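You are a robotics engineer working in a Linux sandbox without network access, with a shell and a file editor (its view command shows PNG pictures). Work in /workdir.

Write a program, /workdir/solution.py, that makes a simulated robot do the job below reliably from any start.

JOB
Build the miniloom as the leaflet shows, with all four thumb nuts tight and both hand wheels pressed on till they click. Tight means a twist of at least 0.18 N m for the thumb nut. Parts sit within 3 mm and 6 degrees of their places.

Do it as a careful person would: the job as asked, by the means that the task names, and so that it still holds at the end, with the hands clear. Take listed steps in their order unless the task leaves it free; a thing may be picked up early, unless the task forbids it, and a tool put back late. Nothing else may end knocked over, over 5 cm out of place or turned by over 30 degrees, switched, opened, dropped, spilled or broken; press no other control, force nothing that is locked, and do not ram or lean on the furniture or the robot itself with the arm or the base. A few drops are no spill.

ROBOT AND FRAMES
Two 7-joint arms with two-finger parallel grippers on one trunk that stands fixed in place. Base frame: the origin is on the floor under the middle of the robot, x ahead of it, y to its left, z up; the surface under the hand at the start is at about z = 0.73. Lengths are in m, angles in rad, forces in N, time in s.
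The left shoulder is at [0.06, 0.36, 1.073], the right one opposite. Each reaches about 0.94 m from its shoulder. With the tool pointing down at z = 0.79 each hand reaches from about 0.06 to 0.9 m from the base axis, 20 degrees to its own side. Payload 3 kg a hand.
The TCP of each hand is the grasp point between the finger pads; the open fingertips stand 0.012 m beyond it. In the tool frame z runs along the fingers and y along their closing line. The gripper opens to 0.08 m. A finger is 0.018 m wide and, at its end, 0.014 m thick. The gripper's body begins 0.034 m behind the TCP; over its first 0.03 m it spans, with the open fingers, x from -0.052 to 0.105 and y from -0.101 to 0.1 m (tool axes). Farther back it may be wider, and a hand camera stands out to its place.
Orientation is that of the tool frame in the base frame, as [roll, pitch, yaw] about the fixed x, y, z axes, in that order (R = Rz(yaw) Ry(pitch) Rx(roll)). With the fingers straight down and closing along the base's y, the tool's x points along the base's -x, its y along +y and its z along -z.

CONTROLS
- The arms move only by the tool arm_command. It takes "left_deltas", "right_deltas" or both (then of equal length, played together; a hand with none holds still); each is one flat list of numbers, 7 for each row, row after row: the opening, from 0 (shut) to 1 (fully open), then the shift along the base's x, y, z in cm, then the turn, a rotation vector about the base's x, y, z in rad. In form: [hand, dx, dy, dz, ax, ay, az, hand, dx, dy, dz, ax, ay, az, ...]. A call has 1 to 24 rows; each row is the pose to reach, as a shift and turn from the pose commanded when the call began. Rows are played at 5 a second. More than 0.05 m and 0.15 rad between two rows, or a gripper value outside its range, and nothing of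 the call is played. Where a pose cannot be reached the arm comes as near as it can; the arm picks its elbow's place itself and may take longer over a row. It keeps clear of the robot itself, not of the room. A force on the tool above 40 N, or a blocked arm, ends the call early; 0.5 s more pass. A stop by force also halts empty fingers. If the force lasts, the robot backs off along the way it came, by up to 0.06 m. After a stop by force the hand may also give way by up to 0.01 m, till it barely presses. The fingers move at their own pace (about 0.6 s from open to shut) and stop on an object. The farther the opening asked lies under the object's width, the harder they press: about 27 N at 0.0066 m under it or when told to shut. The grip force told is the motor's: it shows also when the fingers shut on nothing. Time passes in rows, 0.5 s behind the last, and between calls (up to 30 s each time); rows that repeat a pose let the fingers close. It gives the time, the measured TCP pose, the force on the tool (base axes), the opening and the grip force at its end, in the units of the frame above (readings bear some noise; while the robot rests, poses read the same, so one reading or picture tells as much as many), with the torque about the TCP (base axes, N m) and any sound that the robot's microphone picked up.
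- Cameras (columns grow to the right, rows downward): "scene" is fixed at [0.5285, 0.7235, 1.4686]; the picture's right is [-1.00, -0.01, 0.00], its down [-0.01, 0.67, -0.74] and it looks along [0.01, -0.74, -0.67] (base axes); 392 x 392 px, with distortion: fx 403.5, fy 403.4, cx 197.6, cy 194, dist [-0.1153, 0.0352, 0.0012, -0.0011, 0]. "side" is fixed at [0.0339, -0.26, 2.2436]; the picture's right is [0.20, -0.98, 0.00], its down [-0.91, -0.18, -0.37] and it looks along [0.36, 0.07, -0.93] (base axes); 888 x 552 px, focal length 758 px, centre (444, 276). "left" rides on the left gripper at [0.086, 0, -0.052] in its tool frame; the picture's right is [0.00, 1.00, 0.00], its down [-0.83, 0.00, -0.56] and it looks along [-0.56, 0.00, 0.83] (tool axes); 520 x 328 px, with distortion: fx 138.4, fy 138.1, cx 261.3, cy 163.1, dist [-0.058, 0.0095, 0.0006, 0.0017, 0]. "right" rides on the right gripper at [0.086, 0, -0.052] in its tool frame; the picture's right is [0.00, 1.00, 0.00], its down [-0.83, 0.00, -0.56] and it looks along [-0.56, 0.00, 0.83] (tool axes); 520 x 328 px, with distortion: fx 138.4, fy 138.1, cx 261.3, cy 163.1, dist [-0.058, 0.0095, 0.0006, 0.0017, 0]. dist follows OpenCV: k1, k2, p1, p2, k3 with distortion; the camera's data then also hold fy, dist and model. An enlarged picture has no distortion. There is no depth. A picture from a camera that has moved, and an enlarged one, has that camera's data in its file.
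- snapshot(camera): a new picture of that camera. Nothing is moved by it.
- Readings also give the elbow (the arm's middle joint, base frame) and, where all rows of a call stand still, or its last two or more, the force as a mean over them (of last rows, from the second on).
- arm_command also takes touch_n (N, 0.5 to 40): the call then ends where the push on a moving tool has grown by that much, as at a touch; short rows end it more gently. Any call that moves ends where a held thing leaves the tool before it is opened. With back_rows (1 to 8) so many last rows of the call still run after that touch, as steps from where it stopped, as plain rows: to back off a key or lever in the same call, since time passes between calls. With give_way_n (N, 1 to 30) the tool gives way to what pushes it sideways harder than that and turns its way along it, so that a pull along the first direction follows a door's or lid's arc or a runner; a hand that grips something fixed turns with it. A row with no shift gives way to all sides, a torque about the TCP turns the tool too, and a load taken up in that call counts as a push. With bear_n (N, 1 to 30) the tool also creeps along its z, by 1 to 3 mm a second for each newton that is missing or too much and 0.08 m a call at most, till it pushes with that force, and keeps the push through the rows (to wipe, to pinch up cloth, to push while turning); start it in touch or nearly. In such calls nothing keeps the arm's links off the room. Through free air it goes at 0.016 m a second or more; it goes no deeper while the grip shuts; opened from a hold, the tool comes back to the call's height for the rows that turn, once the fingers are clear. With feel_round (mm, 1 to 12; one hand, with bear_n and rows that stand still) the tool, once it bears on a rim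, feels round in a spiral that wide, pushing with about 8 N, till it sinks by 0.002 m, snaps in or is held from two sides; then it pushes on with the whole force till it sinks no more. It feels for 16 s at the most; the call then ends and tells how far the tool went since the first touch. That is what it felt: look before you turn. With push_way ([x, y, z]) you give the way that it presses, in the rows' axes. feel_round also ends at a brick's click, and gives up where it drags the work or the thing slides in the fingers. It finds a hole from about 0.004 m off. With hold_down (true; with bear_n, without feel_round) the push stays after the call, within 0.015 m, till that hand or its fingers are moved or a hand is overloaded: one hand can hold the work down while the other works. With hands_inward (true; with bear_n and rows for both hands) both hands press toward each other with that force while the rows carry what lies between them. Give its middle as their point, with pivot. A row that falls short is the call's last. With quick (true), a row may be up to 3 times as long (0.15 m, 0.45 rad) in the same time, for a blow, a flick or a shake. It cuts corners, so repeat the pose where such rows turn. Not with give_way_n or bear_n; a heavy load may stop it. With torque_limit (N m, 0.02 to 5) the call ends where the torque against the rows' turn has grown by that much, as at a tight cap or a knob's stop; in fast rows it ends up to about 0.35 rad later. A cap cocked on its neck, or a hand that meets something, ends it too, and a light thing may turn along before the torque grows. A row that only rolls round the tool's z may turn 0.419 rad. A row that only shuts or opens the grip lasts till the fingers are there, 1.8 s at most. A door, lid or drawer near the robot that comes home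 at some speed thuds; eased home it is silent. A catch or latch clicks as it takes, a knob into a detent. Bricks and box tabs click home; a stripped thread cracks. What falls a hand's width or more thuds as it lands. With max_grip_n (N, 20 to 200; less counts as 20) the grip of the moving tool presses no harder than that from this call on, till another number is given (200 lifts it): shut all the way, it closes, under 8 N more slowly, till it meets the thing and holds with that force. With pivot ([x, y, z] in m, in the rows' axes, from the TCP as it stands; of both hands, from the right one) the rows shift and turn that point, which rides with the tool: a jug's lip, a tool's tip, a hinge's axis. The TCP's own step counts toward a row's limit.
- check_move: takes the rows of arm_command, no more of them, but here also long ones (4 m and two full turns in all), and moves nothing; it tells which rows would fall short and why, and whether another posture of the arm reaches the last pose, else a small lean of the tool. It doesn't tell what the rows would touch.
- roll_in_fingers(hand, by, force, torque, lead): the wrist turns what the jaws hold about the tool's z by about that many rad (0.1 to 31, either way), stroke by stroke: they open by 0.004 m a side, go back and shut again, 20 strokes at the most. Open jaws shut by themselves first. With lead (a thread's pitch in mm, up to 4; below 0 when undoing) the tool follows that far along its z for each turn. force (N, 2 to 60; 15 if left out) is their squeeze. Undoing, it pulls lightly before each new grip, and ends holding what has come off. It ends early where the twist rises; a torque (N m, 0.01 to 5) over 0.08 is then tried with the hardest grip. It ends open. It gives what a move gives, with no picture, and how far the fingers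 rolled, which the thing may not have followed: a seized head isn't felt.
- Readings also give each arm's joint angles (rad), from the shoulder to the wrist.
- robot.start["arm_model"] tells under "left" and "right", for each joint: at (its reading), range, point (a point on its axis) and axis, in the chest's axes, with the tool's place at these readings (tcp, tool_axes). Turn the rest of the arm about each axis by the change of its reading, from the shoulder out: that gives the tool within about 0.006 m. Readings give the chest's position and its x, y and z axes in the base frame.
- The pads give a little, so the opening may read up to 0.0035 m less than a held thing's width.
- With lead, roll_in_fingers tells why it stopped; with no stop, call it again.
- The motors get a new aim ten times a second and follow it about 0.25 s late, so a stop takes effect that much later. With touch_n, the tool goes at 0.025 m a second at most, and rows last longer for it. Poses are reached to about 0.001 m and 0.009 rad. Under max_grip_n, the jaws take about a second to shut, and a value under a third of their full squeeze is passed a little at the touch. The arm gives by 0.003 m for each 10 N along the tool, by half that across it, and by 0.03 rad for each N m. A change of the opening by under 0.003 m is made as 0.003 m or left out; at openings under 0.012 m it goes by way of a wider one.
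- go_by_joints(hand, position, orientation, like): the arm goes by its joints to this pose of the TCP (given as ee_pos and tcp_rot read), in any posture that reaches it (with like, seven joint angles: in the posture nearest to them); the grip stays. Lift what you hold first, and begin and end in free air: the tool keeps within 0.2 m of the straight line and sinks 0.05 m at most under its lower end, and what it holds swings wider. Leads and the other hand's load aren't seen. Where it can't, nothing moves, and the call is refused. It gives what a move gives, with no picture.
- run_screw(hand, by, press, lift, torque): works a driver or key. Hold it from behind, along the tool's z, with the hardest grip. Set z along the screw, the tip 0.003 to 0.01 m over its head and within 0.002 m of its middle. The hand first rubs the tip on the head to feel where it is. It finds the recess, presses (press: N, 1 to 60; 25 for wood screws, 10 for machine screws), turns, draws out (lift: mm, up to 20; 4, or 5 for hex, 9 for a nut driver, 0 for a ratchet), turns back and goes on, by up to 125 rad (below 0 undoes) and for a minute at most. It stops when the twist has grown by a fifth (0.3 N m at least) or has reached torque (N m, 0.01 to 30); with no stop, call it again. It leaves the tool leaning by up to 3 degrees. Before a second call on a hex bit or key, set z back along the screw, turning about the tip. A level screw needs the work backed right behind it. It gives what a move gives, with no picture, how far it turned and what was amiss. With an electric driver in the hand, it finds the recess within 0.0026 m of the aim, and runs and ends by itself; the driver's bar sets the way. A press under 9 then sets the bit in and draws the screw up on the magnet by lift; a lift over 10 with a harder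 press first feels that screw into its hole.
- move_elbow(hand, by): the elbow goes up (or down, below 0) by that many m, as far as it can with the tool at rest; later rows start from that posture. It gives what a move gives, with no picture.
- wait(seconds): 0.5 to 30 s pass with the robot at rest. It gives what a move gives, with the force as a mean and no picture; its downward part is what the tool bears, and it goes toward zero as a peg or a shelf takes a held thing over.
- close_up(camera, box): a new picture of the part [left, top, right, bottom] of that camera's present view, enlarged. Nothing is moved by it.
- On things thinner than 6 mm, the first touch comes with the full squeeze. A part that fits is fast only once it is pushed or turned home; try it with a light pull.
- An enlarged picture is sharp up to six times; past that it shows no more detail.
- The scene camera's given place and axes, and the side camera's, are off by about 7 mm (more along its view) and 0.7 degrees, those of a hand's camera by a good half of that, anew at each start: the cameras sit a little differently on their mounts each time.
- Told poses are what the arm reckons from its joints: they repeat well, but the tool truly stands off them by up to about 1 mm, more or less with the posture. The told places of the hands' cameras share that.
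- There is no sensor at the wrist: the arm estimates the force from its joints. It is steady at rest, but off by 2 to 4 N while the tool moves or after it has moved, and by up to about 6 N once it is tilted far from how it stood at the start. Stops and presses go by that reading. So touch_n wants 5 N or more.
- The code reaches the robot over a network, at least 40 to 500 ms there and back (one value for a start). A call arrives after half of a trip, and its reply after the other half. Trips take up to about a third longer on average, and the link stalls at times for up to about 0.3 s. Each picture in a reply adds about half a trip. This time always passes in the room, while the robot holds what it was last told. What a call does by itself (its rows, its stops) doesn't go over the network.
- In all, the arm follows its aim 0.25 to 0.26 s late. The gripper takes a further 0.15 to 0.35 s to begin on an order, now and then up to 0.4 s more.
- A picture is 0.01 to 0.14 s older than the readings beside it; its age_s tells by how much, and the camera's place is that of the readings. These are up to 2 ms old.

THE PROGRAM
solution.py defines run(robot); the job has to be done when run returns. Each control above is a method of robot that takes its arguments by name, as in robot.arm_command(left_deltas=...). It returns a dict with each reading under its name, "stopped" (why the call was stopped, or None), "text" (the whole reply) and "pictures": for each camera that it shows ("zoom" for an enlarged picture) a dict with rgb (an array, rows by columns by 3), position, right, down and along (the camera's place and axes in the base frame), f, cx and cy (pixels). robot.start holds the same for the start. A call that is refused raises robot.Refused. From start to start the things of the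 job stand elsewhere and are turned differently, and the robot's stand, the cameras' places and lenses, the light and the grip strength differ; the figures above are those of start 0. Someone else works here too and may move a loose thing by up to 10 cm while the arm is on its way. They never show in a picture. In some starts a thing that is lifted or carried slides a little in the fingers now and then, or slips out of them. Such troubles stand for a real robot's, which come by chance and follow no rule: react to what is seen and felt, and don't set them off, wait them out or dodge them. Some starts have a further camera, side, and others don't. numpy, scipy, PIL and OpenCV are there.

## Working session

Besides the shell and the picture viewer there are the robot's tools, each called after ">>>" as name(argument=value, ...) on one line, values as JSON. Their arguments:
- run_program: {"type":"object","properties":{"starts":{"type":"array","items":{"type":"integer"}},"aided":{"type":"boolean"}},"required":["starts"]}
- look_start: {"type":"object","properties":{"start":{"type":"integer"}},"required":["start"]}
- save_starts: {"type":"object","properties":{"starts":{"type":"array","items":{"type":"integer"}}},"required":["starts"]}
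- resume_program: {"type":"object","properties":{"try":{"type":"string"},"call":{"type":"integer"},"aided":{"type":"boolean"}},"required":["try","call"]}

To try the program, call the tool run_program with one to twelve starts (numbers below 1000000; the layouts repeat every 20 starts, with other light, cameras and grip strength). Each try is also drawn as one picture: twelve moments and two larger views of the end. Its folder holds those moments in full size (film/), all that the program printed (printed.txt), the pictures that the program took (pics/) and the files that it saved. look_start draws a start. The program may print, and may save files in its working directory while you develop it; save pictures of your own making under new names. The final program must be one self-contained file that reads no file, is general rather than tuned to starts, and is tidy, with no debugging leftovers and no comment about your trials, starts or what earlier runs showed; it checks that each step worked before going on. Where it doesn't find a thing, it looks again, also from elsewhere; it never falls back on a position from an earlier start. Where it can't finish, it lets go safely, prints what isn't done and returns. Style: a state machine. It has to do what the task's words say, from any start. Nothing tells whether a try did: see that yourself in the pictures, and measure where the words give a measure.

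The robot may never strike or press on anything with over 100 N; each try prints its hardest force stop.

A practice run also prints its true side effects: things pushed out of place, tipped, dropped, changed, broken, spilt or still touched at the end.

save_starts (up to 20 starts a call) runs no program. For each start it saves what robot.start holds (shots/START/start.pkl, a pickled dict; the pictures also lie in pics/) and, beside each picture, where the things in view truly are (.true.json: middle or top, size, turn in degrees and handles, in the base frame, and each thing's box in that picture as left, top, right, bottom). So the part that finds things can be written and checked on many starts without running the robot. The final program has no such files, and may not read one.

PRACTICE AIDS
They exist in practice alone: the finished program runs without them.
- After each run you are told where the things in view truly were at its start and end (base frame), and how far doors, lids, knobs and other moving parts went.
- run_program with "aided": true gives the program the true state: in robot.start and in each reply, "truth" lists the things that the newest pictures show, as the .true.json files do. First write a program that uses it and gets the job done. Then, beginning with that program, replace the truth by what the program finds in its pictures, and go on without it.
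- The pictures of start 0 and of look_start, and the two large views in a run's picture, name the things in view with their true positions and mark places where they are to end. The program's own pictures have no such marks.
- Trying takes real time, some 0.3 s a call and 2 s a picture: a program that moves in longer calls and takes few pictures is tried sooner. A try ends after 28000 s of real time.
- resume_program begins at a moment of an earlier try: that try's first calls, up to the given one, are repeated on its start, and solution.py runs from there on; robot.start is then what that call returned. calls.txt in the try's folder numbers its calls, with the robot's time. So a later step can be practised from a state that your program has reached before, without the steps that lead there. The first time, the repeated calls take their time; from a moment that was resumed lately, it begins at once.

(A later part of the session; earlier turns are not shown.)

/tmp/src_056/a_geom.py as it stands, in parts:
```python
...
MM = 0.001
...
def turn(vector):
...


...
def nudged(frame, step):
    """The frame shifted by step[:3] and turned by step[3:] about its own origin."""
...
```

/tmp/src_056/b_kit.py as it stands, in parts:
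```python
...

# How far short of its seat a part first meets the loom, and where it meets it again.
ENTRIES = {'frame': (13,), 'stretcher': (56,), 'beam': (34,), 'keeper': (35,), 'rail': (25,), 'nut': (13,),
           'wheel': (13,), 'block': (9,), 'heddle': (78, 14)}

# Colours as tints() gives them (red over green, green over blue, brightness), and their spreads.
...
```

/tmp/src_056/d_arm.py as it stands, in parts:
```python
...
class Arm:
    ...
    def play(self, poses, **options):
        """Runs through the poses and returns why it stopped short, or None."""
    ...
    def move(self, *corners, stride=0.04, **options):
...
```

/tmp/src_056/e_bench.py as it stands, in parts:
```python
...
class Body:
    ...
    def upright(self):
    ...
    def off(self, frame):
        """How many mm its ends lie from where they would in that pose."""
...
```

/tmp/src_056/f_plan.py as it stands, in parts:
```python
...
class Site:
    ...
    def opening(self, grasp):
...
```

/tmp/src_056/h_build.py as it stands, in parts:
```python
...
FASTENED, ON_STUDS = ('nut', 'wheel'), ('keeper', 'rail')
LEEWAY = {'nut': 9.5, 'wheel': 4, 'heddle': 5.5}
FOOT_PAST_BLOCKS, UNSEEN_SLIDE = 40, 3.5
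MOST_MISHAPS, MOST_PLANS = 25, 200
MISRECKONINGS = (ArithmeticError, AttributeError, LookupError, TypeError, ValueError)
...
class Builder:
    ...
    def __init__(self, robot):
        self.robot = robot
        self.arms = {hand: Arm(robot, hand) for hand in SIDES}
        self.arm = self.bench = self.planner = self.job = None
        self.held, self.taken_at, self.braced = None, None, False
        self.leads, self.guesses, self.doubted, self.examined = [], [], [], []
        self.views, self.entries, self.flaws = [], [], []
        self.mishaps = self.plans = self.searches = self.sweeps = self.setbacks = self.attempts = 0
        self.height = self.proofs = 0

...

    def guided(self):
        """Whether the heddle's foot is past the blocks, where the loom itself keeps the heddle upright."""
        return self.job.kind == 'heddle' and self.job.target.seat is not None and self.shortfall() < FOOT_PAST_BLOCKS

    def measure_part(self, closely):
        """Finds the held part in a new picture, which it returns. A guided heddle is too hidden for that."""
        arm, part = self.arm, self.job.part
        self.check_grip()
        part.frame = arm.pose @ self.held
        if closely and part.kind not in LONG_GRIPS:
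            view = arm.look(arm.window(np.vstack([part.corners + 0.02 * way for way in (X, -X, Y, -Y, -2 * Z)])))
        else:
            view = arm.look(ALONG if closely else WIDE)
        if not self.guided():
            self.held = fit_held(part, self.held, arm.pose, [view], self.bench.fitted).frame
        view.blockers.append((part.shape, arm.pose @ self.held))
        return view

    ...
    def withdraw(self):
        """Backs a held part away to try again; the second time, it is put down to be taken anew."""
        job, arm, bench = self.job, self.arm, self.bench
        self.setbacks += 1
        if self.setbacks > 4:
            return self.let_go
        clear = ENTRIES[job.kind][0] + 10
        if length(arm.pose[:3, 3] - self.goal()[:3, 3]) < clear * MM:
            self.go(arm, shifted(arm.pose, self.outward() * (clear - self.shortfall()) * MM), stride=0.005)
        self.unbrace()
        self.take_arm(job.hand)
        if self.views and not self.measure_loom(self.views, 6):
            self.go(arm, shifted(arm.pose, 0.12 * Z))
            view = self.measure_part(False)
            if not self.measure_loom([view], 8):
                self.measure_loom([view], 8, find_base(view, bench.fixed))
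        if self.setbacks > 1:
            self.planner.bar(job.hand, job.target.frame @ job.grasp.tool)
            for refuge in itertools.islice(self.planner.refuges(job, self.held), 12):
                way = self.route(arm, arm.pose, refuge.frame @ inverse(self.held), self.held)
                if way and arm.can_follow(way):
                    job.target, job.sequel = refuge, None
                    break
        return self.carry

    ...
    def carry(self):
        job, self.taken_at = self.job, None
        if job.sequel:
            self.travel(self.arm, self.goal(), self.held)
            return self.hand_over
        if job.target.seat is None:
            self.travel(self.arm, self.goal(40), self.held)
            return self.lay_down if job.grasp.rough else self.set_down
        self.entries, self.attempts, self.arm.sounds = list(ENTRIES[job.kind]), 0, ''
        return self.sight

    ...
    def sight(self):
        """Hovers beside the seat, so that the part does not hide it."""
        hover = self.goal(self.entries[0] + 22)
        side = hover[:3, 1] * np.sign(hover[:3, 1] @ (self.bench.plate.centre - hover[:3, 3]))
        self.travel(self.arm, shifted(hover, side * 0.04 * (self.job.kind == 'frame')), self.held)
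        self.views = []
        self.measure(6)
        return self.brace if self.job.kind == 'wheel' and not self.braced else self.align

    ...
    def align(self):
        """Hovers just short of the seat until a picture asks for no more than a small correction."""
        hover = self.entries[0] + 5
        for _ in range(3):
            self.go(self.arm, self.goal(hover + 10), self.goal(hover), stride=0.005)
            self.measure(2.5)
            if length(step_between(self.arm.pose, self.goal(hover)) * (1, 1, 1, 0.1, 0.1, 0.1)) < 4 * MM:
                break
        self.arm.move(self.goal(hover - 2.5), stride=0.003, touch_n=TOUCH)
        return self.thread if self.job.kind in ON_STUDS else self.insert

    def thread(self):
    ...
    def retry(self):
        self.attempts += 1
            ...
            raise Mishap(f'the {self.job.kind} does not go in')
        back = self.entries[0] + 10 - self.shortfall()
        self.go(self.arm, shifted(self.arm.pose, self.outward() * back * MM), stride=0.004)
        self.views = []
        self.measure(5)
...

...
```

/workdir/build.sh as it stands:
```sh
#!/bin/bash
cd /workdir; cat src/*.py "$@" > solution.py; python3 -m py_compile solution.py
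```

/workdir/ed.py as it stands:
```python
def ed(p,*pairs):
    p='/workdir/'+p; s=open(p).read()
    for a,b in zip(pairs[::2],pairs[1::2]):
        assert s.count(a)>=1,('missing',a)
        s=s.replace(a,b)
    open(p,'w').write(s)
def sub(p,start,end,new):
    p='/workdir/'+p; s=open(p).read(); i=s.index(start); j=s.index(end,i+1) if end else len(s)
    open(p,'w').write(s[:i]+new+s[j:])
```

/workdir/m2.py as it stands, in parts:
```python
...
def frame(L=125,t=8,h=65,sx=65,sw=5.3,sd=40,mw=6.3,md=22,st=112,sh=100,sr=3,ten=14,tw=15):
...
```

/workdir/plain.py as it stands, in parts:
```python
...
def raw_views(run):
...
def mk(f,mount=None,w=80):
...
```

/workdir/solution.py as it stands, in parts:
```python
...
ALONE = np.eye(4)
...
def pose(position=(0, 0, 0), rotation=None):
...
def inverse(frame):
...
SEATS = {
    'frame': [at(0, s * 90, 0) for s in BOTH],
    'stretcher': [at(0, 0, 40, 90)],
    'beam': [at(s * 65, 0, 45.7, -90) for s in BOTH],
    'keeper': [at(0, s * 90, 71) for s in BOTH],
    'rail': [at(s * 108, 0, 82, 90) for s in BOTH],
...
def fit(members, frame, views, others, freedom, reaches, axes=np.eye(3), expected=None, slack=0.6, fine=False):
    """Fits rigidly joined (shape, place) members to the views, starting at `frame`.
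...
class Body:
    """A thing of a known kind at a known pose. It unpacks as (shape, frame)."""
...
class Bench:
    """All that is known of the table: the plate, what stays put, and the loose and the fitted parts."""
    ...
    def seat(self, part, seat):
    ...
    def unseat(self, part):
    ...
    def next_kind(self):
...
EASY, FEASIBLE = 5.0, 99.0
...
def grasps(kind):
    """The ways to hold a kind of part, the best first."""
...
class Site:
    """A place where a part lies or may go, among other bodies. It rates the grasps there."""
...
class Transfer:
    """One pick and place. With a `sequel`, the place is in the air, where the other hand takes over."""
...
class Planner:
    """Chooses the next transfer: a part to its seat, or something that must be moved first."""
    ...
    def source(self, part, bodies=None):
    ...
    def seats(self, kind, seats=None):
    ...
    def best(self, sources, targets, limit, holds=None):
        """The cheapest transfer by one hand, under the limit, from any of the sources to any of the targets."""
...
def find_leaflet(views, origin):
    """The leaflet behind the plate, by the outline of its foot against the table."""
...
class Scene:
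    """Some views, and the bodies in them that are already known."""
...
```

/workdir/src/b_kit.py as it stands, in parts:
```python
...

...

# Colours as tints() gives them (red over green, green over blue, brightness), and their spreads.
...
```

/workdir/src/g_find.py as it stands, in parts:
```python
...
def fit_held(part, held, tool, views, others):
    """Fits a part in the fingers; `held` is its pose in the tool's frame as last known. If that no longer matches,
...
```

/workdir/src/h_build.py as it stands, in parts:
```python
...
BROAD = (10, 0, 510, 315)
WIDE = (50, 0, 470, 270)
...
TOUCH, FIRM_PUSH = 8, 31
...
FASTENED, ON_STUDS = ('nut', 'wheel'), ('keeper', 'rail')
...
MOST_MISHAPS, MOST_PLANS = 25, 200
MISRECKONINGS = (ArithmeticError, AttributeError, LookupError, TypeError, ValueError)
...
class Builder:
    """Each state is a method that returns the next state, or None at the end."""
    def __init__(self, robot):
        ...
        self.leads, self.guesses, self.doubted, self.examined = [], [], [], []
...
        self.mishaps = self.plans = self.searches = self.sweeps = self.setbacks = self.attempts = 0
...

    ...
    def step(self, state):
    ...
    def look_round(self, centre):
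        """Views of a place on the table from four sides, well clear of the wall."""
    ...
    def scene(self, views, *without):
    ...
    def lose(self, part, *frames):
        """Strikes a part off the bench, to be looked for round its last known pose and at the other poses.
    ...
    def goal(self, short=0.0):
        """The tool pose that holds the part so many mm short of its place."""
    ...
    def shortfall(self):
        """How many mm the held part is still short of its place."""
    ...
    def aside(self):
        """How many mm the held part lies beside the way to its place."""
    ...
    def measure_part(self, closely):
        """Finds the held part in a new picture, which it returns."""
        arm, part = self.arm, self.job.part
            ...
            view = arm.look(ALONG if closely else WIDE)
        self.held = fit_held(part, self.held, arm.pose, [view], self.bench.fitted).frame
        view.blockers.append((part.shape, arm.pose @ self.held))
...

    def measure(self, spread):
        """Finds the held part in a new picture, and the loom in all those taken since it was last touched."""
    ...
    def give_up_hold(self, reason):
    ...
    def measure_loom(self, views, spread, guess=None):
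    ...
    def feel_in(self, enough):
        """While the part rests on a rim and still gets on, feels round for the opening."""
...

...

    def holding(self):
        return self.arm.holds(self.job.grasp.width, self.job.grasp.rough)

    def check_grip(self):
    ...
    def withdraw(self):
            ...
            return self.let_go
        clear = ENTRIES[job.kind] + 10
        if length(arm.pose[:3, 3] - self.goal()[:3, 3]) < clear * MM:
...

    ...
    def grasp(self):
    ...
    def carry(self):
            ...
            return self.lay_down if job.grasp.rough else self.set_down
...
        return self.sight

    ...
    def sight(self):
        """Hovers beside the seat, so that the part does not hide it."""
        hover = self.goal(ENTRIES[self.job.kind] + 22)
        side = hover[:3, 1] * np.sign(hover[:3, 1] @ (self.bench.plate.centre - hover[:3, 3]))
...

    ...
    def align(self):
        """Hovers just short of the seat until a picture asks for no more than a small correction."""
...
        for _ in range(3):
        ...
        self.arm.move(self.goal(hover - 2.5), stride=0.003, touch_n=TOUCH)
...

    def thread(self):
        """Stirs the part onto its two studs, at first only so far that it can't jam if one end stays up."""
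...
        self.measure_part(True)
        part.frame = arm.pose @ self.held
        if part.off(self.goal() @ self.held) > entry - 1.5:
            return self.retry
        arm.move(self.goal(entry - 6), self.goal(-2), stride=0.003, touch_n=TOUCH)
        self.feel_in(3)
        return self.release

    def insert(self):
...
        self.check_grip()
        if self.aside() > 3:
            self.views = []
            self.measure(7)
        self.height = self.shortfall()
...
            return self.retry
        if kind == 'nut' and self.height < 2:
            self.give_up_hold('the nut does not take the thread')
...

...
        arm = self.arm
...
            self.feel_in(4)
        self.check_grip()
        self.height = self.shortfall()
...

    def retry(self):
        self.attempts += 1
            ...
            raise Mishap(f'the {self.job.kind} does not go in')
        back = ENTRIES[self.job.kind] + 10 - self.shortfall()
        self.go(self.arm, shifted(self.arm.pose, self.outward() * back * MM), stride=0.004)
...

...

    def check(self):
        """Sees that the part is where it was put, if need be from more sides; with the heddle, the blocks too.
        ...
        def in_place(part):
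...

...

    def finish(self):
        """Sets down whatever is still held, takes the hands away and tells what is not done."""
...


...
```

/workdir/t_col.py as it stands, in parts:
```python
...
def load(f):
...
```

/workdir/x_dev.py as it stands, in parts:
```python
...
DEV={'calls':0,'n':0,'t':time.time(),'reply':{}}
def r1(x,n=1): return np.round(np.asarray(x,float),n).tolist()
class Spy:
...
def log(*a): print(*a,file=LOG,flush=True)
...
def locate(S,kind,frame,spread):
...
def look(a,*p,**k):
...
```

```bash
cd /workdir && diff -rq src /tmp/src_056; python3 - <<'E'
from ed import *
ed('src/b_kit.py','''# How far short of its seat a part first meets the loom, and where it meets it again.
ENTRIES = {'frame': (13,), 'stretcher': (56,), 'beam': (34,), 'keeper': (35,), 'rail': (25,), 'nut': (13,),
           'wheel': (13,), 'block': (9,), 'heddle': (78, 14)}
''','''# How far short of its seat a part first meets the loom.
ENTRIES = {'frame': 13, 'stretcher': 56, 'beam': 34, 'keeper': 35, 'rail': 25, 'nut': 13, 'wheel': 13, 'block': 9,
           'heddle': 78}
''')
h='src/h_build.py'
ed(h,'''LEEWAY = {'nut': 9.5, 'wheel': 4, 'heddle': 5.5}
FOOT_PAST_BLOCKS, UNSEEN_SLIDE = 40, 3.5
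''','''LEEWAY = {'nut': 9.5, 'wheel': 4, 'heddle': 9}
FOOT_MEETS_FRAMES, BAR_MEETS_BLOCKS = 19, 14
''',"self.views, self.entries, self.flaws = [], [], []","self.views, self.flaws = [], []",
'''    def guided(self):
        """Whether the heddle's foot is past the blocks, where the loom itself keeps the heddle upright."""
        return self.job.kind == 'heddle' and self.job.target.seat is not None and self.shortfall() < FOOT_PAST_BLOCKS

''','',
"which it returns. A guided heddle is too hidden for that.","which it returns.",
'''        if not self.guided():
            self.held = fit_held(''','''        self.held = fit_held(''',
"ENTRIES[job.kind][0] + 10","ENTRIES[job.kind] + 10",
"self.entries, self.attempts, self.arm.sounds = list(ENTRIES[job.kind]), 0, ''","self.attempts, self.arm.sounds = 0, ''",
"self.goal(self.entries[0] + 22)","self.goal(ENTRIES[self.job.kind] + 22)",
"hover = self.entries[0] + 5","hover = ENTRIES[self.job.kind] + 5",
"back = self.entries[0] + 10","back = ENTRIES[self.job.kind] + 10",
"        return self.thread if self.job.kind in ON_STUDS else self.insert\n","        return self.thread if self.job.kind in ON_STUDS else self.lodge if self.job.kind == 'heddle' else self.insert\n",
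'''    def holding(self):
''','''    def stir(self, top, bottom, radius):
        """Lowers the part from one shortfall to the other in small circles, so that it finds its opening."""
        angles = np.arange(4 * (top - bottom)) * np.pi / 3 + 2.4 * self.attempts
        rows = [nudged(self.goal(short), np.r_[turn(Z * angle) @ X * radius * MM, Z * 0.006 * np.sin(0.7 * angle)])
                for short, angle in zip(np.linspace(top, bottom, len(angles)), angles)]
        self.arm.play(rows + [self.goal(bottom - 1.5)] * 2, touch_n=1.5 * TOUCH)

    def holding(self):
''')
sub(h,"    def thread(self):","    def retry(self):",'''    def thread(self):
        """Stirs the part onto its two studs, at first only so far that it can't jam if one end stays up."""
        arm, part, entry = self.arm, self.job.part, ENTRIES[self.job.kind]
        self.stir(entry + 1, entry - 4, (1.2, 1.2, 1.8, 0.8, 1.5)[self.attempts])
        self.measure_part(True)
        part.frame = arm.pose @ self.held
        if part.off(self.goal() @ self.held) > entry - 1.5:
            return self.retry
        arm.move(self.goal(entry - 6), self.goal(-2), stride=0.003, touch_n=TOUCH)
        self.feel_in(3)
        return self.release

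    def insert(self):
        """Brings the part to its seat, feeling for the opening if it meets a rim."""
        arm, kind = self.arm, self.job.kind
        leeway = LEEWAY.get(kind, 3)
        arm.move(self.goal(ENTRIES[kind] + 2), self.goal(-2), stride=0.003, touch_n=TOUCH)
        self.feel_in(leeway)
        self.check_grip()
        if self.aside() > 3:
            self.views = []
            self.measure(7)
        self.height = self.shortfall()
        if self.aside() > 3.5 + self.attempts / 2 or not -4 - 5 * (kind == 'wheel') < self.height < leeway:
            return self.retry
        if kind == 'nut' and self.height < 2:
            self.give_up_hold('the nut does not take the thread')
        self.attempts = self.proofs = 0
        return {'nut': self.screw, 'wheel': self.press}.get(kind, self.release)

    def lodge(self):
        """Lowers the heddle's foot between the blocks without rubbing on them, for they would topple.
        Then stirs the foot in between the frames and the top bar into the slots."""
        arm = self.arm
        arm.move(self.goal(ENTRIES['heddle'] + 2), self.goal(FOOT_MEETS_FRAMES + 3), stride=0.003, touch_n=TOUCH)
        if self.shortfall() < FOOT_MEETS_FRAMES + 8:
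            self.stir(FOOT_MEETS_FRAMES + 2, BAR_MEETS_BLOCKS - 1, 1.2)
            arm.move(self.goal(-2), stride=0.003, touch_n=TOUCH)
            self.feel_in(4)
        self.check_grip()
        self.height = self.shortfall()
        if not -4 < self.height < LEEWAY['heddle']:
            return self.retry
        if self.aside() > 1:
            arm.move(self.goal(self.height + 1), self.goal(self.height), stride=MM, touch_n=TOUCH)
        return self.release

''')
E
sed -n '/def release/,/def finish/p' src/h_build.py | head -5; ./build.sh; python3 lint.py
```

```text
    def release(self):
        job, arm, out = self.job, self.arm, self.outward()
        job.part.frame, self.held = job.target.frame, None
        if job.target.seat is not None:
            self.bench.seat(job.part, job.target.seat)
undefined set() unused set()
self? set() long [] 2345
```

```bash
cd /workdir && python3 - <<'E'
from ed import *
h='src/h_build.py'
sub(h,"    def check(self):","    def finish(self):",'''    def in_place(self, part, views):
        sighting = self.scene(views, part).locate(part.kind, part.frame, 3)
        return sighting.fit.quality > 0.62 and part.off(sighting.frame) < (4 if part.seat is None else 2.8)

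    def check(self):
        """Sees that the part is where it was put, if need be from more sides. Nuts and wheels have shown it by holding."""
        part, views = self.job.part, [self.arm.look(WIDE)]
        if part.seat is not None:
            self.measure_loom(views, 6)
            if part.kind in FASTENED:
                return self.unbend
            if not self.in_place(part, views):
                views = self.look_round(part.centre)
                self.measure_loom(views, 6)
        if not self.in_place(part, views):
            print(f'check: the {part.kind} is not where it was put')
            self.lose(part)
        return self.check_blocks if part.kind == 'heddle' and self.bench.next_kind() in ('heddle', None) else self.unbend

    def check_blocks(self):
        """Looks from all sides whether the heddle has tipped a block. If so, the heddle has to come out again."""
        bench, heddle = self.bench, self.job.part
        views = self.look_round(bench.plate.centre)
        self.measure_loom(views, 6)
        for block in [part for part in bench.fitted if part.kind == 'block' and not self.in_place(part, views)]:
            print('check: a block is no longer in its place')
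            self.lose(block)
            if heddle in bench.fitted:
                bench.unseat(heddle)
        return self.unbend

''')
E
python3 - <<'E'
from plain import *
import pickle,base64
M,O=pickle.load(open('/tmp/s523.pkl','rb')); R=raw_views('056_start523'); fs=list(R.values())
sv=[mk(f,M['left' if i<4 else 'right']) for i,f in enumerate(fs[13:23])]
L=find_leaflet(sv,O).frame
open('/tmp/rig523.py','w').write('RIG=%r\n'%({'M':{h:m.tolist() for h,m in M.items()},'O':O.tolist(),'L':L.tolist(),'P':(pose((.4012,.0643,O[2,3]),turn(Z*np.radians(-1.69)))).tolist()},))
E
cat > x_rig.py <<'E'
def truth_line(B):
    out=[]; T=DEV['meta'].get('truth') or ()
    fr=[np.array(t['centre']) for t in T if t['name']=='side frame']
    for t in T:
        if t['name'] in('heddle block','small heddle'):
            c=np.array(t['centre']); p=(c-np.mean(fr,0))@B.bench.plate.frame[:3,:3] if len(fr)==2 else carry(inverse(B.bench.plate.frame),c)
            out.append(f"{t['name'][-6:]} {r1(p[:2]*1e3)} z{c[2]*1e3:.0f} tilt{t.get('tilt')}")
    log('   TRUTH',' | '.join(out))
_check_blocks=Builder.check_blocks
def check_blocks(B):
    DEV['state']='check'; n=_check_blocks(B); DEV['meta']=DEV['meta']; B.arm.look(BROAD); truth_line(B); return n
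Builder.check_blocks=check_blocks
def locate2(S,kind,frame,spread,_l=Scene.locate):
    x=_l(S,kind,frame,spread)
    if DEV['state']=='check': log('      weakest',r1(x.fit.weakest,2),len(S.views))
    return x
Scene.locate=locate2
def STOP(B,n): return n=='finish'
def machine(B,state):
    while state: state=B.step(state)
ERR={'e':None}
_align=Builder.align
def align(B):
    n=_align(B)
    if B.job.kind=='heddle' and ERR['e'] is not None:
        e,ERR['e']=ERR['e'],None; log('   INJECT',e)
        B.held=B.held@nudged(ALONE,np.array(e)*1e-3); B.arm.move(B.goal(82),B.goal(80.5),stride=.003)
    return n
Builder.align=align
def cycle(B,e):
    log('CYCLE',e); b=B.bench; B.mishaps=0; B.planner.barred=[]
    hed=next((p for p in b.fitted if p.kind=='heddle'),None)
    if hed is None: return False
    b.unseat(hed); ERR['e']=e; B.views,B.setbacks=[],0
    B.job=B.planner.best([B.planner.source(hed)],[s for s in B.planner.seats('heddle')],FEASIBLE)
    machine(B,B.approach); return True
def rebuild(robot):
    s=robot._r.snapshot(camera='left'); t=robot._r.snapshot(camera='right'); w=robot._r.wait(seconds=.5)
    robot.start={**w,'pictures':{'left':s['pictures']['left'],'right':t['pictures']['right']}}
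    B=Builder(robot); DEV['B']=B; DEV['reply']=w
    for h,m in RIG['M'].items(): B.arms[h].mount=np.array(m)
    b=B.bench=Bench(np.array(RIG['O'])); B.planner=Planner(b); b.fixed.append(Body('leaflet',np.array(RIG['L']))); b.plate.frame=np.array(RIG['P'])
    for k in SEATS:
        for s in SEATS[k]:
            p=Body(k,b.plate.frame@s); b.loose.append(p); b.seat(p,s)
    B.arm=B.arms['right']; hed=b.fitted[-1]
    B.job=Transfer('right',grasps('heddle')[0],Site('heddle',hed.frame,[],hed),Site('heddle',hed.frame,[],seat=hed.seat),0)
    return B
def run(robot):
    robot=Spy(robot); B=rebuild(robot)
    machine(B,B.check_blocks)
    for e in CYCLES:
        if not cycle(B,e): break
    B.finish()
CYCLES=[(0,0,0,0,0,0),(1.5,0,0,0,0,0),(-1.5,0,0,0,0,0),(0,.9,0,0,0,0),(1.2,-.8,0,0,0,5),(-1.2,.8,0,0,0,-5)]
E
./build.sh; python3 lint.py; ./build.sh x_dev.py /tmp/rig523.py x_rig.py
python3 - <<'E'
import solution as s, numpy as np
b=s.Bench(np.array(s.RIG['O'])); P=s.Planner(b); b.plate.frame=np.array(s.RIG['P'])
for k in s.SEATS:
    for q in s.SEATS[k]:
        p=s.Body(k,b.plate.frame@q); b.loose.append(p); b.seat(p,q)
h=b.fitted[-1]; s.Site('heddle',h.frame,[],seat=h.seat); b.unseat(h)
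j=P.best([P.source(h)],P.seats('heddle'),s.FEASIBLE); print(j.hand,j.cost,s.r1(j.grasp.tool[:3,3]*1e3), s.r1(j.source.frame@j.grasp.tool,2), s.r1(j.target.frame@j.grasp.tool,2))
E
rm -f log.txt
```

```text
undefined set() unused set()
self? set() long [] 2353
left 0.47773474966305063 [25.0, 0.0, -4.0] [[0.03, 1.0, 0.0, 0.4], [1.0, -0.03, 0.0, 0.09], [0.0, 0.0, -1.0, 0.88], [0.0, 0.0, 0.0, 1.0]] [[0.03, 1.0, 0.0, 0.4], [1.0, -0.03, 0.0, 0.09], [0.0, 0.0, -1.0, 0.88], [0.0, 0.0, 0.0, 1.0]]
```

```bash
cd /workdir && python3 - <<'E'
from ed import *
ed('x_rig.py',"    B.job=B.planner.best([B.planner.source(hed)],[s for s in B.planner.seats('heddle')],FEASIBLE)\n","""    P=Planner(b); P.is_barred=lambda hand,tool: hand=='left' or tool[1,0]>0
    B.job=P.best([P.source(hed)],P.seats('heddle'),FEASIBLE)
""")
E
./build.sh x_dev.py /tmp/rig523.py x_rig.py; python3 - <<'E'
import solution as s, numpy as np
b=s.Bench(np.array(s.RIG['O'])); P=s.Planner(b); b.plate.frame=np.array(s.RIG['P'])
for k in s.SEATS:
    for q in s.SEATS[k]:
        p=s.Body(k,b.plate.frame@q); b.loose.append(p); b.seat(p,q)
h=b.fitted[-1]; b.unseat(h); P.is_barred=lambda hand,tool: hand=='left' or tool[1,0]>0
j=P.best([P.source(h)],P.seats('heddle'),s.FEASIBLE); print(j.hand,j.cost,s.r1(j.grasp.tool[:3,3]*1e3), s.r1(j.source.frame@j.grasp.tool,2), s.r1(j.target.frame@j.grasp.tool,2))
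E
rm -f log.txt
```

```text
right 0.5598116005850953 [-25.0, 0.0, -4.0] [[-0.03, -1.0, 0.0, 0.4], [-1.0, 0.03, 0.0, 0.04], [0.0, 0.0, -1.0, 0.88], [0.0, 0.0, 0.0, 1.0]] [[-0.03, -1.0, 0.0, 0.4], [-1.0, 0.03, 0.0, 0.04], [0.0, 0.0, -1.0, 0.88], [0.0, 0.0, 0.0, 1.0]]
```

>>> resume_program(try="056_start523", call=864, aided=true)

```text
start 523: the program ran to its end; ended at 2530 s after 427 calls; force stops 4, the hardest at 60 N; side effects: none; picture: runs/057_start523/film.png
truly, at the start (base frame, m): side frame middle [0.43, 0.245, 0.79], turned -90.0 degrees; keeper strip middle [0.423, 0.294, 0.735], turned -88.0 degrees; cross rail middle [0.42, 0.349, 0.736], turned 2.0 degrees; loom beam middle [0.523, 0.418, 0.743], turned -87.0 degrees; heddle block middle [0.229, 0.077, 0.76], turned -54.0 degrees; side frame middle [0.43, -0.115, 0.79], turned -90.0 degrees; keeper strip middle [0.389, -0.167, 0.735], turned -91.0 degrees; cross rail middle [0.383, -0.217, 0.736], turned -7.0 degrees; loom beam middle [0.524, -0.287, 0.743], turned -90.0 degrees; heddle block middle [0.245, -0.237, 0.76], turned -139.0 degrees; stretcher middle [0.43, 0.468, 0.747], turned 0.0 degrees; small heddle middle [0.43, -0.338, 0.773], turned 0.0 degrees; thumb nut middle [0.226, 0.2, 0.736], turned 171.0 degrees; thumb nut middle [0.26, 0.314, 0.736], turned 122.0 degrees; hand wheel middle [0.25, 0.44, 0.761], turned 90.0 degrees; thumb nut middle [0.326, -0.284, 0.736], turned 105.0 degrees
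truly, at the end (base frame, m): side frame middle [0.404, 0.158, 0.794], turned -93.0 degrees; keeper strip middle [0.404, 0.158, 0.821], turned 87.0 degrees; cross rail middle [0.292, 0.073, 0.832], turned -92.0 degrees; loom beam middle [0.334, 0.065, 0.795], turned -3.0 degrees; heddle block middle [0.395, -0.021, 0.847], turned 87.0 degrees; side frame middle [0.395, -0.022, 0.794], turned -93.0 degrees; keeper strip middle [0.395, -0.021, 0.821], turned 87.0 degrees; cross rail middle [0.507, 0.063, 0.832], turned 87.0 degrees; loom beam middle [0.464, 0.06, 0.795], turned -3.0 degrees; heddle block middle [0.404, 0.158, 0.847], turned 87.0 degrees; stretcher middle [0.4, 0.069, 0.775], turned -93.0 degrees; small heddle middle [0.399, 0.068, 0.841], turned 87.0 degrees; thumb nut middle [0.503, -0.027, 0.844], turned 83.0 degrees; thumb nut middle [0.288, -0.016, 0.844], turned -17.0 degrees; hand wheel middle [0.346, 0.048, 0.76], turned 167.0 degrees; thumb nut middle [0.512, 0.153, 0.844], turned -163.0 degrees
check: a block is no longer in its place
check: a block is no longer in its place
The miniloom is built.
```

```bash
cd /workdir; cut -c1-200 runs/057_start523/log.txt | grep -v "reach:" | head -230
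```

```text
0 t1692 r2457 check_blocks 
   loom [0.77, 0.71] 1925 [-5.5, 3.0, -0.3, 3.0, 1.1, -49.9]
   locate block [0.15, 0.32, -0.27] [-1.6, -1.4, -0.0, 0.0, -0.0, 10.2]
      weakest 0.24 4
   locate block [0.18, 0.36, -0.14] [1.0, -0.3, -0.0, 0.0, -0.0, -0.4]
      weakest 0.13 4
   TRUTH  block [0.6, -181.8] z754 tilt90 |  block [129.5, 144.0] z745 tilt70 | heddle [-7.3, -5.7] z841 tilt21
12 t1715 r2471 unbend 
12 t1715 r2471 plan 
12 t1715 r2471 search 
   loom [0.82, 0.74] 1835 [-5.8, 2.6, -0.3, -0.7, 2.0, -51.1]
   cand block False [0.88, 0.88, 0.93] [544.0, 185.0, 736.0] [-0.0, 0.93, 0.37]
   cand block False [0.58, 0.59, 0.67] [388.0, -105.0, 786.0] [-0.13, -0.6, -0.79]
   cand block False [0.59, 0.56, 0.69] [383.0, -69.0, 804.0] [-0.57, -0.33, 0.75]
   cand block False [0.59, 0.63, 0.52] [627.0, 4.0, 784.0] [0.83, 0.53, -0.18]
   cand block False [0.7, 0.67, 0.86] [397.0, -143.0, 749.0] [0.35, -0.88, 0.32]
   MISSING [] 1
23 t1735 r2494 plan 
23 t1735 r2494 approach == right heddle mid -25 pitch 0 cost 0.5 from [-5.0, 3.0, 132.0] to [25.0, -403.0, 64.0] ASIDE
28 t1760 r2505 inspect  q [0.5, 0.1, 0.3, 2.3, -0.1, 0.8, -0.6]
   locate heddle [0.25, 0.39, 0.14] [0.7, -1.3, 0.0, -0.0, -0.0, 0.8]
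29 t1760 r2505 plan 
29 t1760 r2505 search 
   loom [0.86, 0.84] 2057 [-5.4, 2.7, -0.2, 0.6, 1.4, -50.3]
   cand heddle False [0.45, 0.5, 0.33] [402.0, 70.0, 800.0] [0.0, -0.0, -1.0]
   cand heddle False [0.5, 0.57, 0.32] [401.0, 66.0, 798.0] [0.1, -0.27, -0.96]
   cand heddle False [0.57, 0.57, 0.64] [572.0, 121.0, 825.0] [-0.87, -0.5, -0.02]
   cand heddle False [0.9, 0.94, 0.81] [394.0, 76.0, 881.0] [0.35, -0.01, 0.94]
   MISSING [] 0
41 t1783 r2526 plan 
41 t1783 r2526 approach == right heddle mid -25 pitch 0 cost 0.5 from [-12.0, 12.0, 131.0] to [25.0, -403.0, 64.0] ASIDE
47 t1804 r2535 inspect  q [1.1, 0.3, -0.2, 2.0, -0.2, 1.2, -0.6]
   locate heddle [0.92, 0.99, 0.78] [0.4, -0.4, 0.0, -0.0, -0.0, -3.0]
48 t1804 r2536 grasp 
51 t1812 r2542 lift 
52 t1814 r2545 carry 
55 t1822 r2553 set_down short 40.8 err [-0.2, -0.0, 0.0, -0.6, 3.0, 2.0] F [-1.3, -1.9, 2.1] w 7.6
   held [0.92, 0.78] 87 [0.3, 0.0, -0.1, -0.1, -0.2, -0.2]
   stop: stopped in row 12 (right hand): the force on the tool changed by as much as was asked; the commanded pose now 
      at [0.2, 0.4, 1.4]
57 t1826 r2556 release short 1.4 err [0.2, 0.4, 0.0, 1.5, -1.8, 2.2] F [0.8, -0.7, 2.3] w 7.6
59 t1830 r2558 check 
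   locate heddle [0.94, 1.0, 0.86] [-1.3, 0.3, 0.0, -0.0, 0.0, 0.5]
      weakest 0.92 1
60 t1830 r2559 unbend 
60 t1830 r2559 plan 
60 t1830 r2559 approach == left block mid 7 pitch -15 cost 2.2 from [137.0, 121.0, -14.0] to [-1.0, 93.0, 76.0] 
67 t1846 r2567 inspect  q [-1.2, 1.1, 1.2, 2.6, 0.2, 0.0, 1.3]
   locate block [0.97, 0.99, 0.91] [-0.7, 0.9, -0.1, -0.0, 0.0, -5.8]
69 t1846 r2568 grasp 
72 t1854 r2572 lift 
73 t1856 r2574 carry 
73 t1856 r2574 sight short -92.8 err [127.0, 60.5, 0.0, 198.9, -1617.6, -2352.3] F [-0.3, 3.3, -2.2] w 36.0
   held [0.93, 0.91] 81 [1.1, 0.1, 0.1, 0.4, 5.4, -0.6]
   loom [0.97, 0.96] 448 [-5.9, 2.2, 0.3, -0.3, -1.2, -50.2]
79 t1871 r2590 align short 30.6 err [0.9, 1.4, 0.0, 9.6, 1.9, -2.3] F [-0.9, 0.2, -0.4] w 36.0
   held [0.94, 0.91] 79 [0.4, 0.2, 0.1, 0.5, 0.4, -0.6]
   loom [0.95, 0.93] 668 [-5.9, 2.4, 0.1, 1.0, -2.8, -48.7]
82 t1874 r2593 insert short 11.4 err [0.6, 0.7, 0.0, -0.5, 1.5, -2.6] F [-0.4, -0.7, -2.3] w 36.0 q [0.8, -0.1, -0.3, 2.8, 0.6, 0.4, -1.7]
   stop: stopped in row 8 (left hand): the force on the tool changed by as much as was asked; the commanded pose now li
      at [0.3, -0.8, 0.3]
83 t1876 r2598 release short 0.3 err [0.3, -0.8, 0.0, -2.6, -1.3, 6.2] F [0.0, 0.7, 0.4] w 36.0
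85 t1881 r2603 check 
   loom [0.97, 0.95] 612 [-5.5, 2.0, -0.0, -0.3, -1.0, -49.7]
   locate block [0.65, 0.96, -0.27] [0.0, 0.0, 0.0, -0.0, -0.0, 5.2]
      weakest 0.95 1
   locate block [0.65, 0.96, -0.27] [0.0, 0.0, 0.0, -0.0, -0.0, 5.2]
      weakest 0.95 1
86 t1881 r2604 unbend 
86 t1881 r2604 plan 
86 t1881 r2605 approach == right block mid 20 pitch -72 cost 4.3 from [-9.0, -207.0, -1.0] to [-34.0, -272.0, -6.0] ASIDE
93 t1896 r2612 inspect  q [0.6, 0.1, 0.0, 2.7, -0.0, 0.3, -1.1]
   locate block [0.1, 0.21, -0.19] [-1.1, 0.1, -0.0, 0.0, -0.0, 0.9]
95 t1896 r2613 plan 
95 t1896 r2613 search 
   cand block False [0.84, 0.84, 0.85] [393.0, -136.0, 754.0] [-0.0, -1.0, -0.0]
   MISSING [] 0
105 t1913 r2625 plan 
105 t1913 r2625 approach == right block mid 7 pitch -72 cost 7.3 from [-13.0, -200.0, 4.0] to [44.0, -80.0, 315.0] HANDOVER
108 t1919 r2627 inspect  q [0.7, 0.1, -0.1, 2.7, 1.1, 0.3, -2.0]
   locate block [0.67, 0.9, 0.02] [0.2, 0.8, -0.2, -0.0, -0.0, -1.2]
110 t1919 r2628 grasp 
113 t1927 r2632 lift 
114 t1928 r2634 carry 
115 t1932 r2638 hand_over short 0.9 err [0.3, 0.1, 0.0, 4.4, -2.2, -5.0] F [-0.8, -0.5, 2.3] w 35.6
   held [0.87, 0.81] 89 [-0.8, -0.6, -0.2, 0.5, -2.4, -0.8]
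   held [0.94, 0.81] 72 [-1.3, -0.4, 0.6, -0.1, -6.5, -0.5]
124 t1953 r2661 carry 
124 t1953 r2661 sight short 220.9 err [53.8, 38.9, -0.0, -982.3, 10.5, 50.5] F [-0.4, 0.8, -1.9] w 15.8
   held [0.93, 0.7] 72 [0.1, 0.3, 0.2, -0.1, 0.9, 0.8]
   loom [0.96, 0.92] 318 [-5.0, 3.2, 0.3, -0.1, 0.8, -46.9]
128 t1960 r2672 align short 30.5 err [-1.0, -1.0, 0.0, -4.1, 2.9, -9.0] F [-1.0, 0.3, -0.6] w 15.8
   held [0.99, 0.94] 71 [-0.1, 0.2, 0.6, -0.3, 1.7, 0.3]
   loom [0.95, 0.9] 367 [-5.3, 3.0, 0.5, -0.9, 0.6, -48.7]
131 t1964 r2677 insert short 11.4 err [0.2, -0.2, 0.0, -1.9, 4.7, 0.5] F [-0.3, -0.6, -0.3] w 15.8 q [0.6, 0.2, 0.3, 2.4, -0.1, 0.6, 0.9]
132 t1966 r2681 release short -0.3 err [0.3, -0.2, 0.0, -0.2, -2.4, 1.5] F [-0.5, 0.5, 2.1] w 15.8
134 t1970 r2685 check 
   loom [0.93, 0.91] 521 [-5.1, 3.2, -0.0, 0.7, 1.1, -49.2]
   locate block [0.6, 0.88, -0.2] [-0.3, -0.1, -0.0, -0.0, 0.0, -4.4]
      weakest 0.86 1
   locate block [0.6, 0.88, -0.2] [-0.3, -0.1, -0.0, -0.0, 0.0, -4.4]
      weakest 0.86 1
135 t1970 r2685 unbend 
135 t1970 r2685 plan 
135 t1970 r2685 approach == right heddle mid -25 pitch 0 cost 0.5 from [25.0, -403.0, 64.0] to [-5.0, 3.0, 132.0] 
142 t1987 r2693 inspect  q [0.1, -0.1, -0.1, 2.7, 0.0, 0.5, -3.1]
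   locate heddle [0.94, 1.0, 0.84] [-1.6, 0.4, 0.1, -0.0, 0.0, 1.1]
143 t1987 r2693 grasp 
146 t1994 r2697 lift 
147 t1996 r2698 carry 
147 t1996 r2698 sight short -48.1 err [54.3, -381.0, 0.0, -0.8, 6.1, 1629.0] F [0.5, -0.7, 0.0] w 7.6
   held [0.95, 0.75] 96 [0.7, -0.6, -0.1, -0.1, 5.6, -0.4]
   loom [0.9, 0.86] 425 [-5.3, 3.1, -0.6, -0.2, -0.7, -50.3]
150 t2003 r2704 align short 103.1 err [0.7, -0.7, 0.0, -3.3, 2.5, -1.6] F [0.7, -2.3, 1.7] w 7.6
   held [0.99, 0.8] 99 [0.4, -0.3, -0.1, -0.1, 2.7, 0.4]
   loom [0.84, 0.77] 918 [-5.4, 3.0, -0.7, -0.1, -0.3, -50.4]
153 t2007 r2708 lodge short 80.0 err [0.1, -0.5, 0.0, 3.5, -5.3, -1.9] F [0.3, -0.6, 3.1] w 7.6
   stop: stopped in row 6 (right hand): the force on the tool changed by as much as was asked; the commanded pose now l
      at [0.1, 1.0, 0.8]
158 t2023 r2762 release short 0.8 err [0.1, 1.0, 0.0, 2.8, -0.2, 3.1] F [1.1, -0.8, 2.2] w 7.6
160 t2027 r2766 centre 
   loom [0.93, 0.9] 510 [-5.5, 3.0, -0.6, -1.0, 0.7, -51.1]
166 t2039 r2780 check 
   loom [0.92, 0.91] 518 [-5.3, 2.9, -0.5, -1.1, 2.0, -50.5]
   locate heddle [0.77, 0.89, 0.87] [0.7, -1.0, 0.0, -0.0, -0.0, -5.2]
      weakest 0.43 1
   locate heddle [0.77, 0.89, 0.87] [0.7, -1.0, 0.0, -0.0, -0.0, -5.2]
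      weakest 0.43 1
167 t2039 r2781 check_blocks 
   loom [0.91, 0.9] 2048 [-5.5, 2.7, -0.1, -0.8, 2.5, -50.1]
   locate block [0.73, 0.92, 0.2] [0.1, -0.2, 0.0, -0.0, 0.0, -6.1]
      weakest 0.9 4
   locate block [0.76, 0.89, 0.43] [0.3, 0.2, -0.0, 0.0, 0.0, -4.7]
      weakest 0.83 4
   TRUTH  block [0.9, -90.1] z847 tilt0 |  block [-0.1, 89.1] z847 tilt0 | heddle [0.4, -1.0] z841 tilt0
180 t2062 r2795 unbend 
180 t2062 r2795 plan 
180 t2062 r2795 finish 
CYCLE (0, 0, 0, 0, 0, 0)
180 t2062 r2795 approach == right heddle mid -25 pitch 0 cost 0.6 from [-5.0, 3.0, 132.0] to [-5.0, 3.0, 132.0] 
185 t2074 r2800 inspect  q [0.6, 0.1, 0.3, 2.3, -0.0, 0.8, -0.6]
   locate heddle [0.85, 0.97, 0.87] [0.3, -0.3, 0.1, -0.0, 0.0, -1.8]
186 t2074 r2801 grasp 
189 t2082 r2808 lift 
190 t2084 r2814 carry 
190 t2084 r2814 sight short 19.5 err [0.1, -0.4, 0.0, -7.9, 4.5, -2.1] F [1.7, -1.3, -0.1] w 7.6
   held [0.64, 0.62] 144 [0.7, -0.8, -0.1, -0.2, 3.7, -2.8]
   loom [0.9, 0.89] 427 [-4.8, 2.8, -0.3, 0.1, -0.2, -50.3]
193 t2087 r2818 align short 99.8 err [0.3, -0.9, 0.0, -1.4, 7.0, 10.9] F [1.2, -1.3, 1.7] w 7.6
   held [0.99, 0.8] 99 [0.2, 0.0, -0.2, -0.1, 2.2, 0.6]
   loom [0.84, 0.78] 920 [-4.9, 2.9, -0.4, -0.1, 0.3, -50.1]
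   INJECT (0, 0, 0, 0, 0, 0)
197 t2092 r2823 lodge short 80.6 err [0.6, -0.1, 0.0, 3.6, 6.4, 5.1] F [1.4, -1.5, 2.6] w 7.6
   stop: stopped in row 22 (right hand): the force on the tool changed by as much as was asked; the commanded pose now 
      at [0.9, -1.2, 18.4]
   stop: stopped in row 3 (right hand): the force on the tool changed by as much as was asked; the commanded pose now l
      at [1.2, -2.1, 17.0]
   stop: stopped in row 3 (right hand): it sank and bears again, or is held from two sides; the commanded pose is now t
   feel: the right tool went since the first touch: [-0.0009, 0.0006, -0.0167] | stops so far: 5, the hardest at 60 N | stopped in row 3 (right hand): it sank and bears again, or is held from two side
      at [0.5, -1.5, 0.4]
203 t2110 r2879 release short 0.7 err [0.5, -0.2, 0.0, -5.5, 3.8, 2.1] F [0.7, -1.2, 3.5] w 7.6
205 t2114 r2882 centre 
   loom [0.92, 0.89] 504 [-5.3, 3.0, -0.3, -0.1, 1.8, -49.8]
206 t2114 r2883 check 
   loom [0.92, 0.9] 504 [-5.4, 2.9, -0.2, -0.2, 1.7, -49.9]
   locate heddle [0.75, 0.96, 0.86] [0.4, 0.1, 0.0, -0.0, 0.0, -0.9]
      weakest 0.21 1
   locate heddle [0.75, 0.96, 0.86] [0.4, 0.1, 0.0, -0.0, 0.0, -0.9]
      weakest 0.21 1
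207 t2114 r2884 check_blocks 
   loom [0.91, 0.9] 2036 [-5.5, 2.8, -0.2, -0.9, 3.1, -50.2]
   locate block [0.73, 0.91, 0.21] [0.1, -0.2, 0.0, -0.0, -0.0, -4.8]
      weakest 0.9 4
   locate block [0.77, 0.89, 0.44] [0.2, 0.2, 0.0, 0.0, 0.0, -2.3]
      weakest 0.87 4
   TRUTH  block [0.9, -90.1] z847 tilt0 |  block [0.8, 90.1] z847 tilt0 | heddle [0.4, -0.0] z841 tilt0
220 t2137 r2898 unbend 
220 t2137 r2898 plan 
220 t2137 r2898 finish 
CYCLE (1.5, 0, 0, 0, 0, 0)
220 t2137 r2898 approach == right heddle mid -25 pitch 0 cost 0.6 from [-5.0, 3.0, 132.0] to [-5.0, 3.0, 132.0] 
225 t2149 r2903 inspect  q [0.6, 0.1, 0.3, 2.3, -0.1, 0.8, -0.6]
   locate heddle [0.76, 0.97, 0.87] [0.5, 0.2, 0.1, -0.0, 0.0, -1.5]
226 t2149 r2904 grasp 
229 t2157 r2910 lift 
230 t2159 r2915 carry 
230 t2159 r2915 sight short 20.2 err [0.0, 0.7, 0.0, -2.2, -3.3, -2.0] F [1.3, -1.3, -0.4] w 7.6
   held [0.96, 0.76] 95 [0.5, -0.7, -0.1, -0.2, 4.3, -1.8]
   loom [0.9, 0.88] 425 [-5.0, 3.2, -0.4, 0.4, -0.5, -50.0]
233 t2162 r2918 align short 100.8 err [0.7, -1.6, 0.0, -3.3, 7.5, 6.6] F [1.5, -0.8, 3.2] w 7.6
   held [1.0, 0.81] 99 [0.1, -0.1, -0.2, -0.1, 3.2, -0.0]
   loom [0.85, 0.78] 917 [-5.1, 3.1, -0.4, 0.0, 0.5, -49.9]
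   INJECT (1.5, 0, 0, 0, 0, 0)
237 t2167 r2922 lodge short 81.3 err [0.3, 0.1, 0.0, 3.4, -0.7, 6.6] F [-0.3, -2.3, 2.4] w 7.6
   stop: stopped in row 15 (right hand): the force on the tool changed by as much as was asked; the commanded pose now 
      at [0.7, -1.5, 20.1]
   stop: stopped in row 3 (right hand): the force on the tool changed by as much as was asked; the commanded pose now l
      at [0.8, -2.2, 19.5]
   stop: stopped in row 3 (right hand): it sank and bears again, or is held from two sides; the commanded pose is now t
   feel: the right tool went since the first touch: [-0.0014, -0.004, -0.0131] | stops so far: 5, the hardest at 60 N | stopped in row 3 (right hand): it sank and bears again, or is held from two side
      at [-0.6, -6.4, 5.9]
   stop: stopped in row 3 (right hand): it sank and bears again, or is held from two sides; the commanded pose is now t
   feel: the right tool went since the first touch: [-0.0008, -0.0028, 0.0001] | stops so far: 5, the hardest at 60 N | stopped in row 3 (right hand): it sank and bears again, or is held from two side
      at [-1.4, -9.2, 5.8]
244 t2188 r2990 release short 5.7 err [0.2, -2.2, 0.0, -3.5, 1.7, 0.6] F [0.6, -6.3, 3.5] w 7.6
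246 t2193 r2993 centre 
   loom [0.92, 0.91] 541 [-5.3, 2.9, -0.4, -0.1, 1.7, -50.0]
247 t2193 r2994 check 
   loom [0.92, 0.91] 539 [-5.3, 3.0, -0.4, -0.1, 1.7, -49.9]
   locate heddle [0.92, 0.98, 0.87] [-0.0, 0.3, 0.0, 0.0, 0.0, 1.2]
      weakest 0.84 1
   locate heddle [0.92, 0.98, 0.87] [-0.0, 0.3, 0.0, 0.0, 0.0, 1.2]
      weakest 0.84 1
248 t2193 r2994 check_blocks 
   loom [0.92, 0.9] 2043 [-5.3, 3.1, -0.4, 0.5, 1.9, -49.9]
   locate block [0.72, 0.91, 0.2] [-0.3, -0.4, 0.0, -0.0, -0.0, -3.2]
      weakest 0.88 4
   locate block [0.76, 0.88, 0.44] [0.4, 0.0, 0.0, 0.0, 0.0, 1.4]
      weakest 0.84 4
   TRUTH  block [0.9, -90.0] z847 tilt0 |  block [-0.0, 89.1] z847 tilt0 | heddle [0.4, 0.0] z841 tilt0
261 t2217 r3007 unbend 
261 t2217 r3007 plan 
261 t2217 r3007 finish 
CYCLE (-1.5, 0, 0, 0, 0, 0)
261 t2217 r3007 approach == right heddle mid -25 pitch 0 cost 0.6 from [-5.0, 3.0, 132.0] to [-5.0, 3.0, 132.0] 
266 t2229 r3012 inspect  q [0.5, 0.1, 0.3, 2.3, -0.1, 0.8, -0.6]
   locate heddle [0.79, 0.97, 0.86] [0.2, 0.3, 0.1, -0.0, 0.0, -0.2]
267 t2229 r3013 grasp 
270 t2236 r3020 lift 
271 t2238 r3024 carry 
```

```bash
cd /workdir; cat > /tmp/cy.sh <<'E'
grep -v "reach:" $1 | grep -A400 -m1 "^CYCLE" | grep -E "CYCLE|lodge|  at |feel:|retry|release|TRUTH|recover|insert|withdraw" | sed -E 's/\| stops so far.*//; s/ r[0-9]+ / /; s/the right tool went since the first touch//' | cut -c1-150
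E
grep -v "reach:" runs/057_start523/log.txt | grep -A4000 -m1 "^CYCLE (-1.5" | grep -E "CYCLE|lodge|  at |feel:|retry|release|TRUTH|recover|insert|withdraw" | sed -E 's/\| stops so far.*//; s/ r[0-9]+ / /; s/the right tool went since the first touch//' | cut -c1-150; grep -c "limit at" runs/057_start523/log.txt
```

```text
CYCLE (-1.5, 0, 0, 0, 0, 0)
277 t2246 lodge short 80.5 err [-0.3, 0.1, 0.0, 3.3, 0.7, -3.8] F [-0.1, -0.6, 1.1] w 7.6
      at [0.2, 0.5, 0.4]
282 t2262 release short 0.4 err [0.2, 0.5, 0.0, -3.8, -0.9, 2.2] F [0.6, 0.0, 3.4] w 7.6
   TRUTH  block [0.9, -90.1] z847 tilt0 |  block [-0.2, 90.1] z847 tilt0 | heddle [0.4, -1.0] z841 tilt0
CYCLE (0, 0.9, 0, 0, 0, 0)
316 t2319 lodge short 80.3 err [-0.2, -0.2, 0.0, 0.4, -0.9, -4.0] F [0.1, 0.4, 1.8] w 7.6
321 t2335 release short 0.4 err [0.2, 0.9, 0.0, -3.5, -0.7, 3.0] F [0.3, -3.9, 9.5] w 7.6
   TRUTH  block [0.9, -90.1] z847 tilt0 |  block [-0.1, 90.1] z847 tilt0 | heddle [0.4, 0.0] z841 tilt0
CYCLE (1.2, -0.8, 0, 0, 0, 5)
360 t2404 lodge short 80.6 err [0.3, -0.1, 0.0, 1.5, -1.1, 4.5] F [-1.6, -1.4, 2.5] w 7.6
      at [0.9, -1.3, 20.0]
      at [1.2, -1.9, 19.1]
   feel: : [-0.0013, 0.0005, -0.0186] 
      at [-0.1, -1.4, 0.4]
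366 t2420 release short 0.8 err [-0.3, 0.0, 0.0, -4.5, -0.8, 4.5] F [1.3, -1.3, 2.0] w 7.6
   TRUTH  block [0.9, -89.2] z847 tilt0 |  block [0.8, 90.0] z847 tilt0 | heddle [0.3, 1.9] z841 tilt0
CYCLE (-1.2, 0.8, 0, 0, 0, -5)
400 t2478 lodge short 80.7 err [-0.7, -0.1, 0.0, 4.3, 1.4, -1.5] F [-0.1, -1.3, 1.4] w 7.6
      at [0.0, -0.1, 0.2]
405 t2494 release short 0.2 err [0.0, -0.1, 0.0, -4.7, 1.8, -2.5] F [1.3, -2.0, 2.3] w 7.6
   TRUTH  block [-0.1, -89.2] z847 tilt0 |  block [-0.1, 90.0] z847 tilt0 | heddle [-0.6, -0.1] z841 tilt0
0
```

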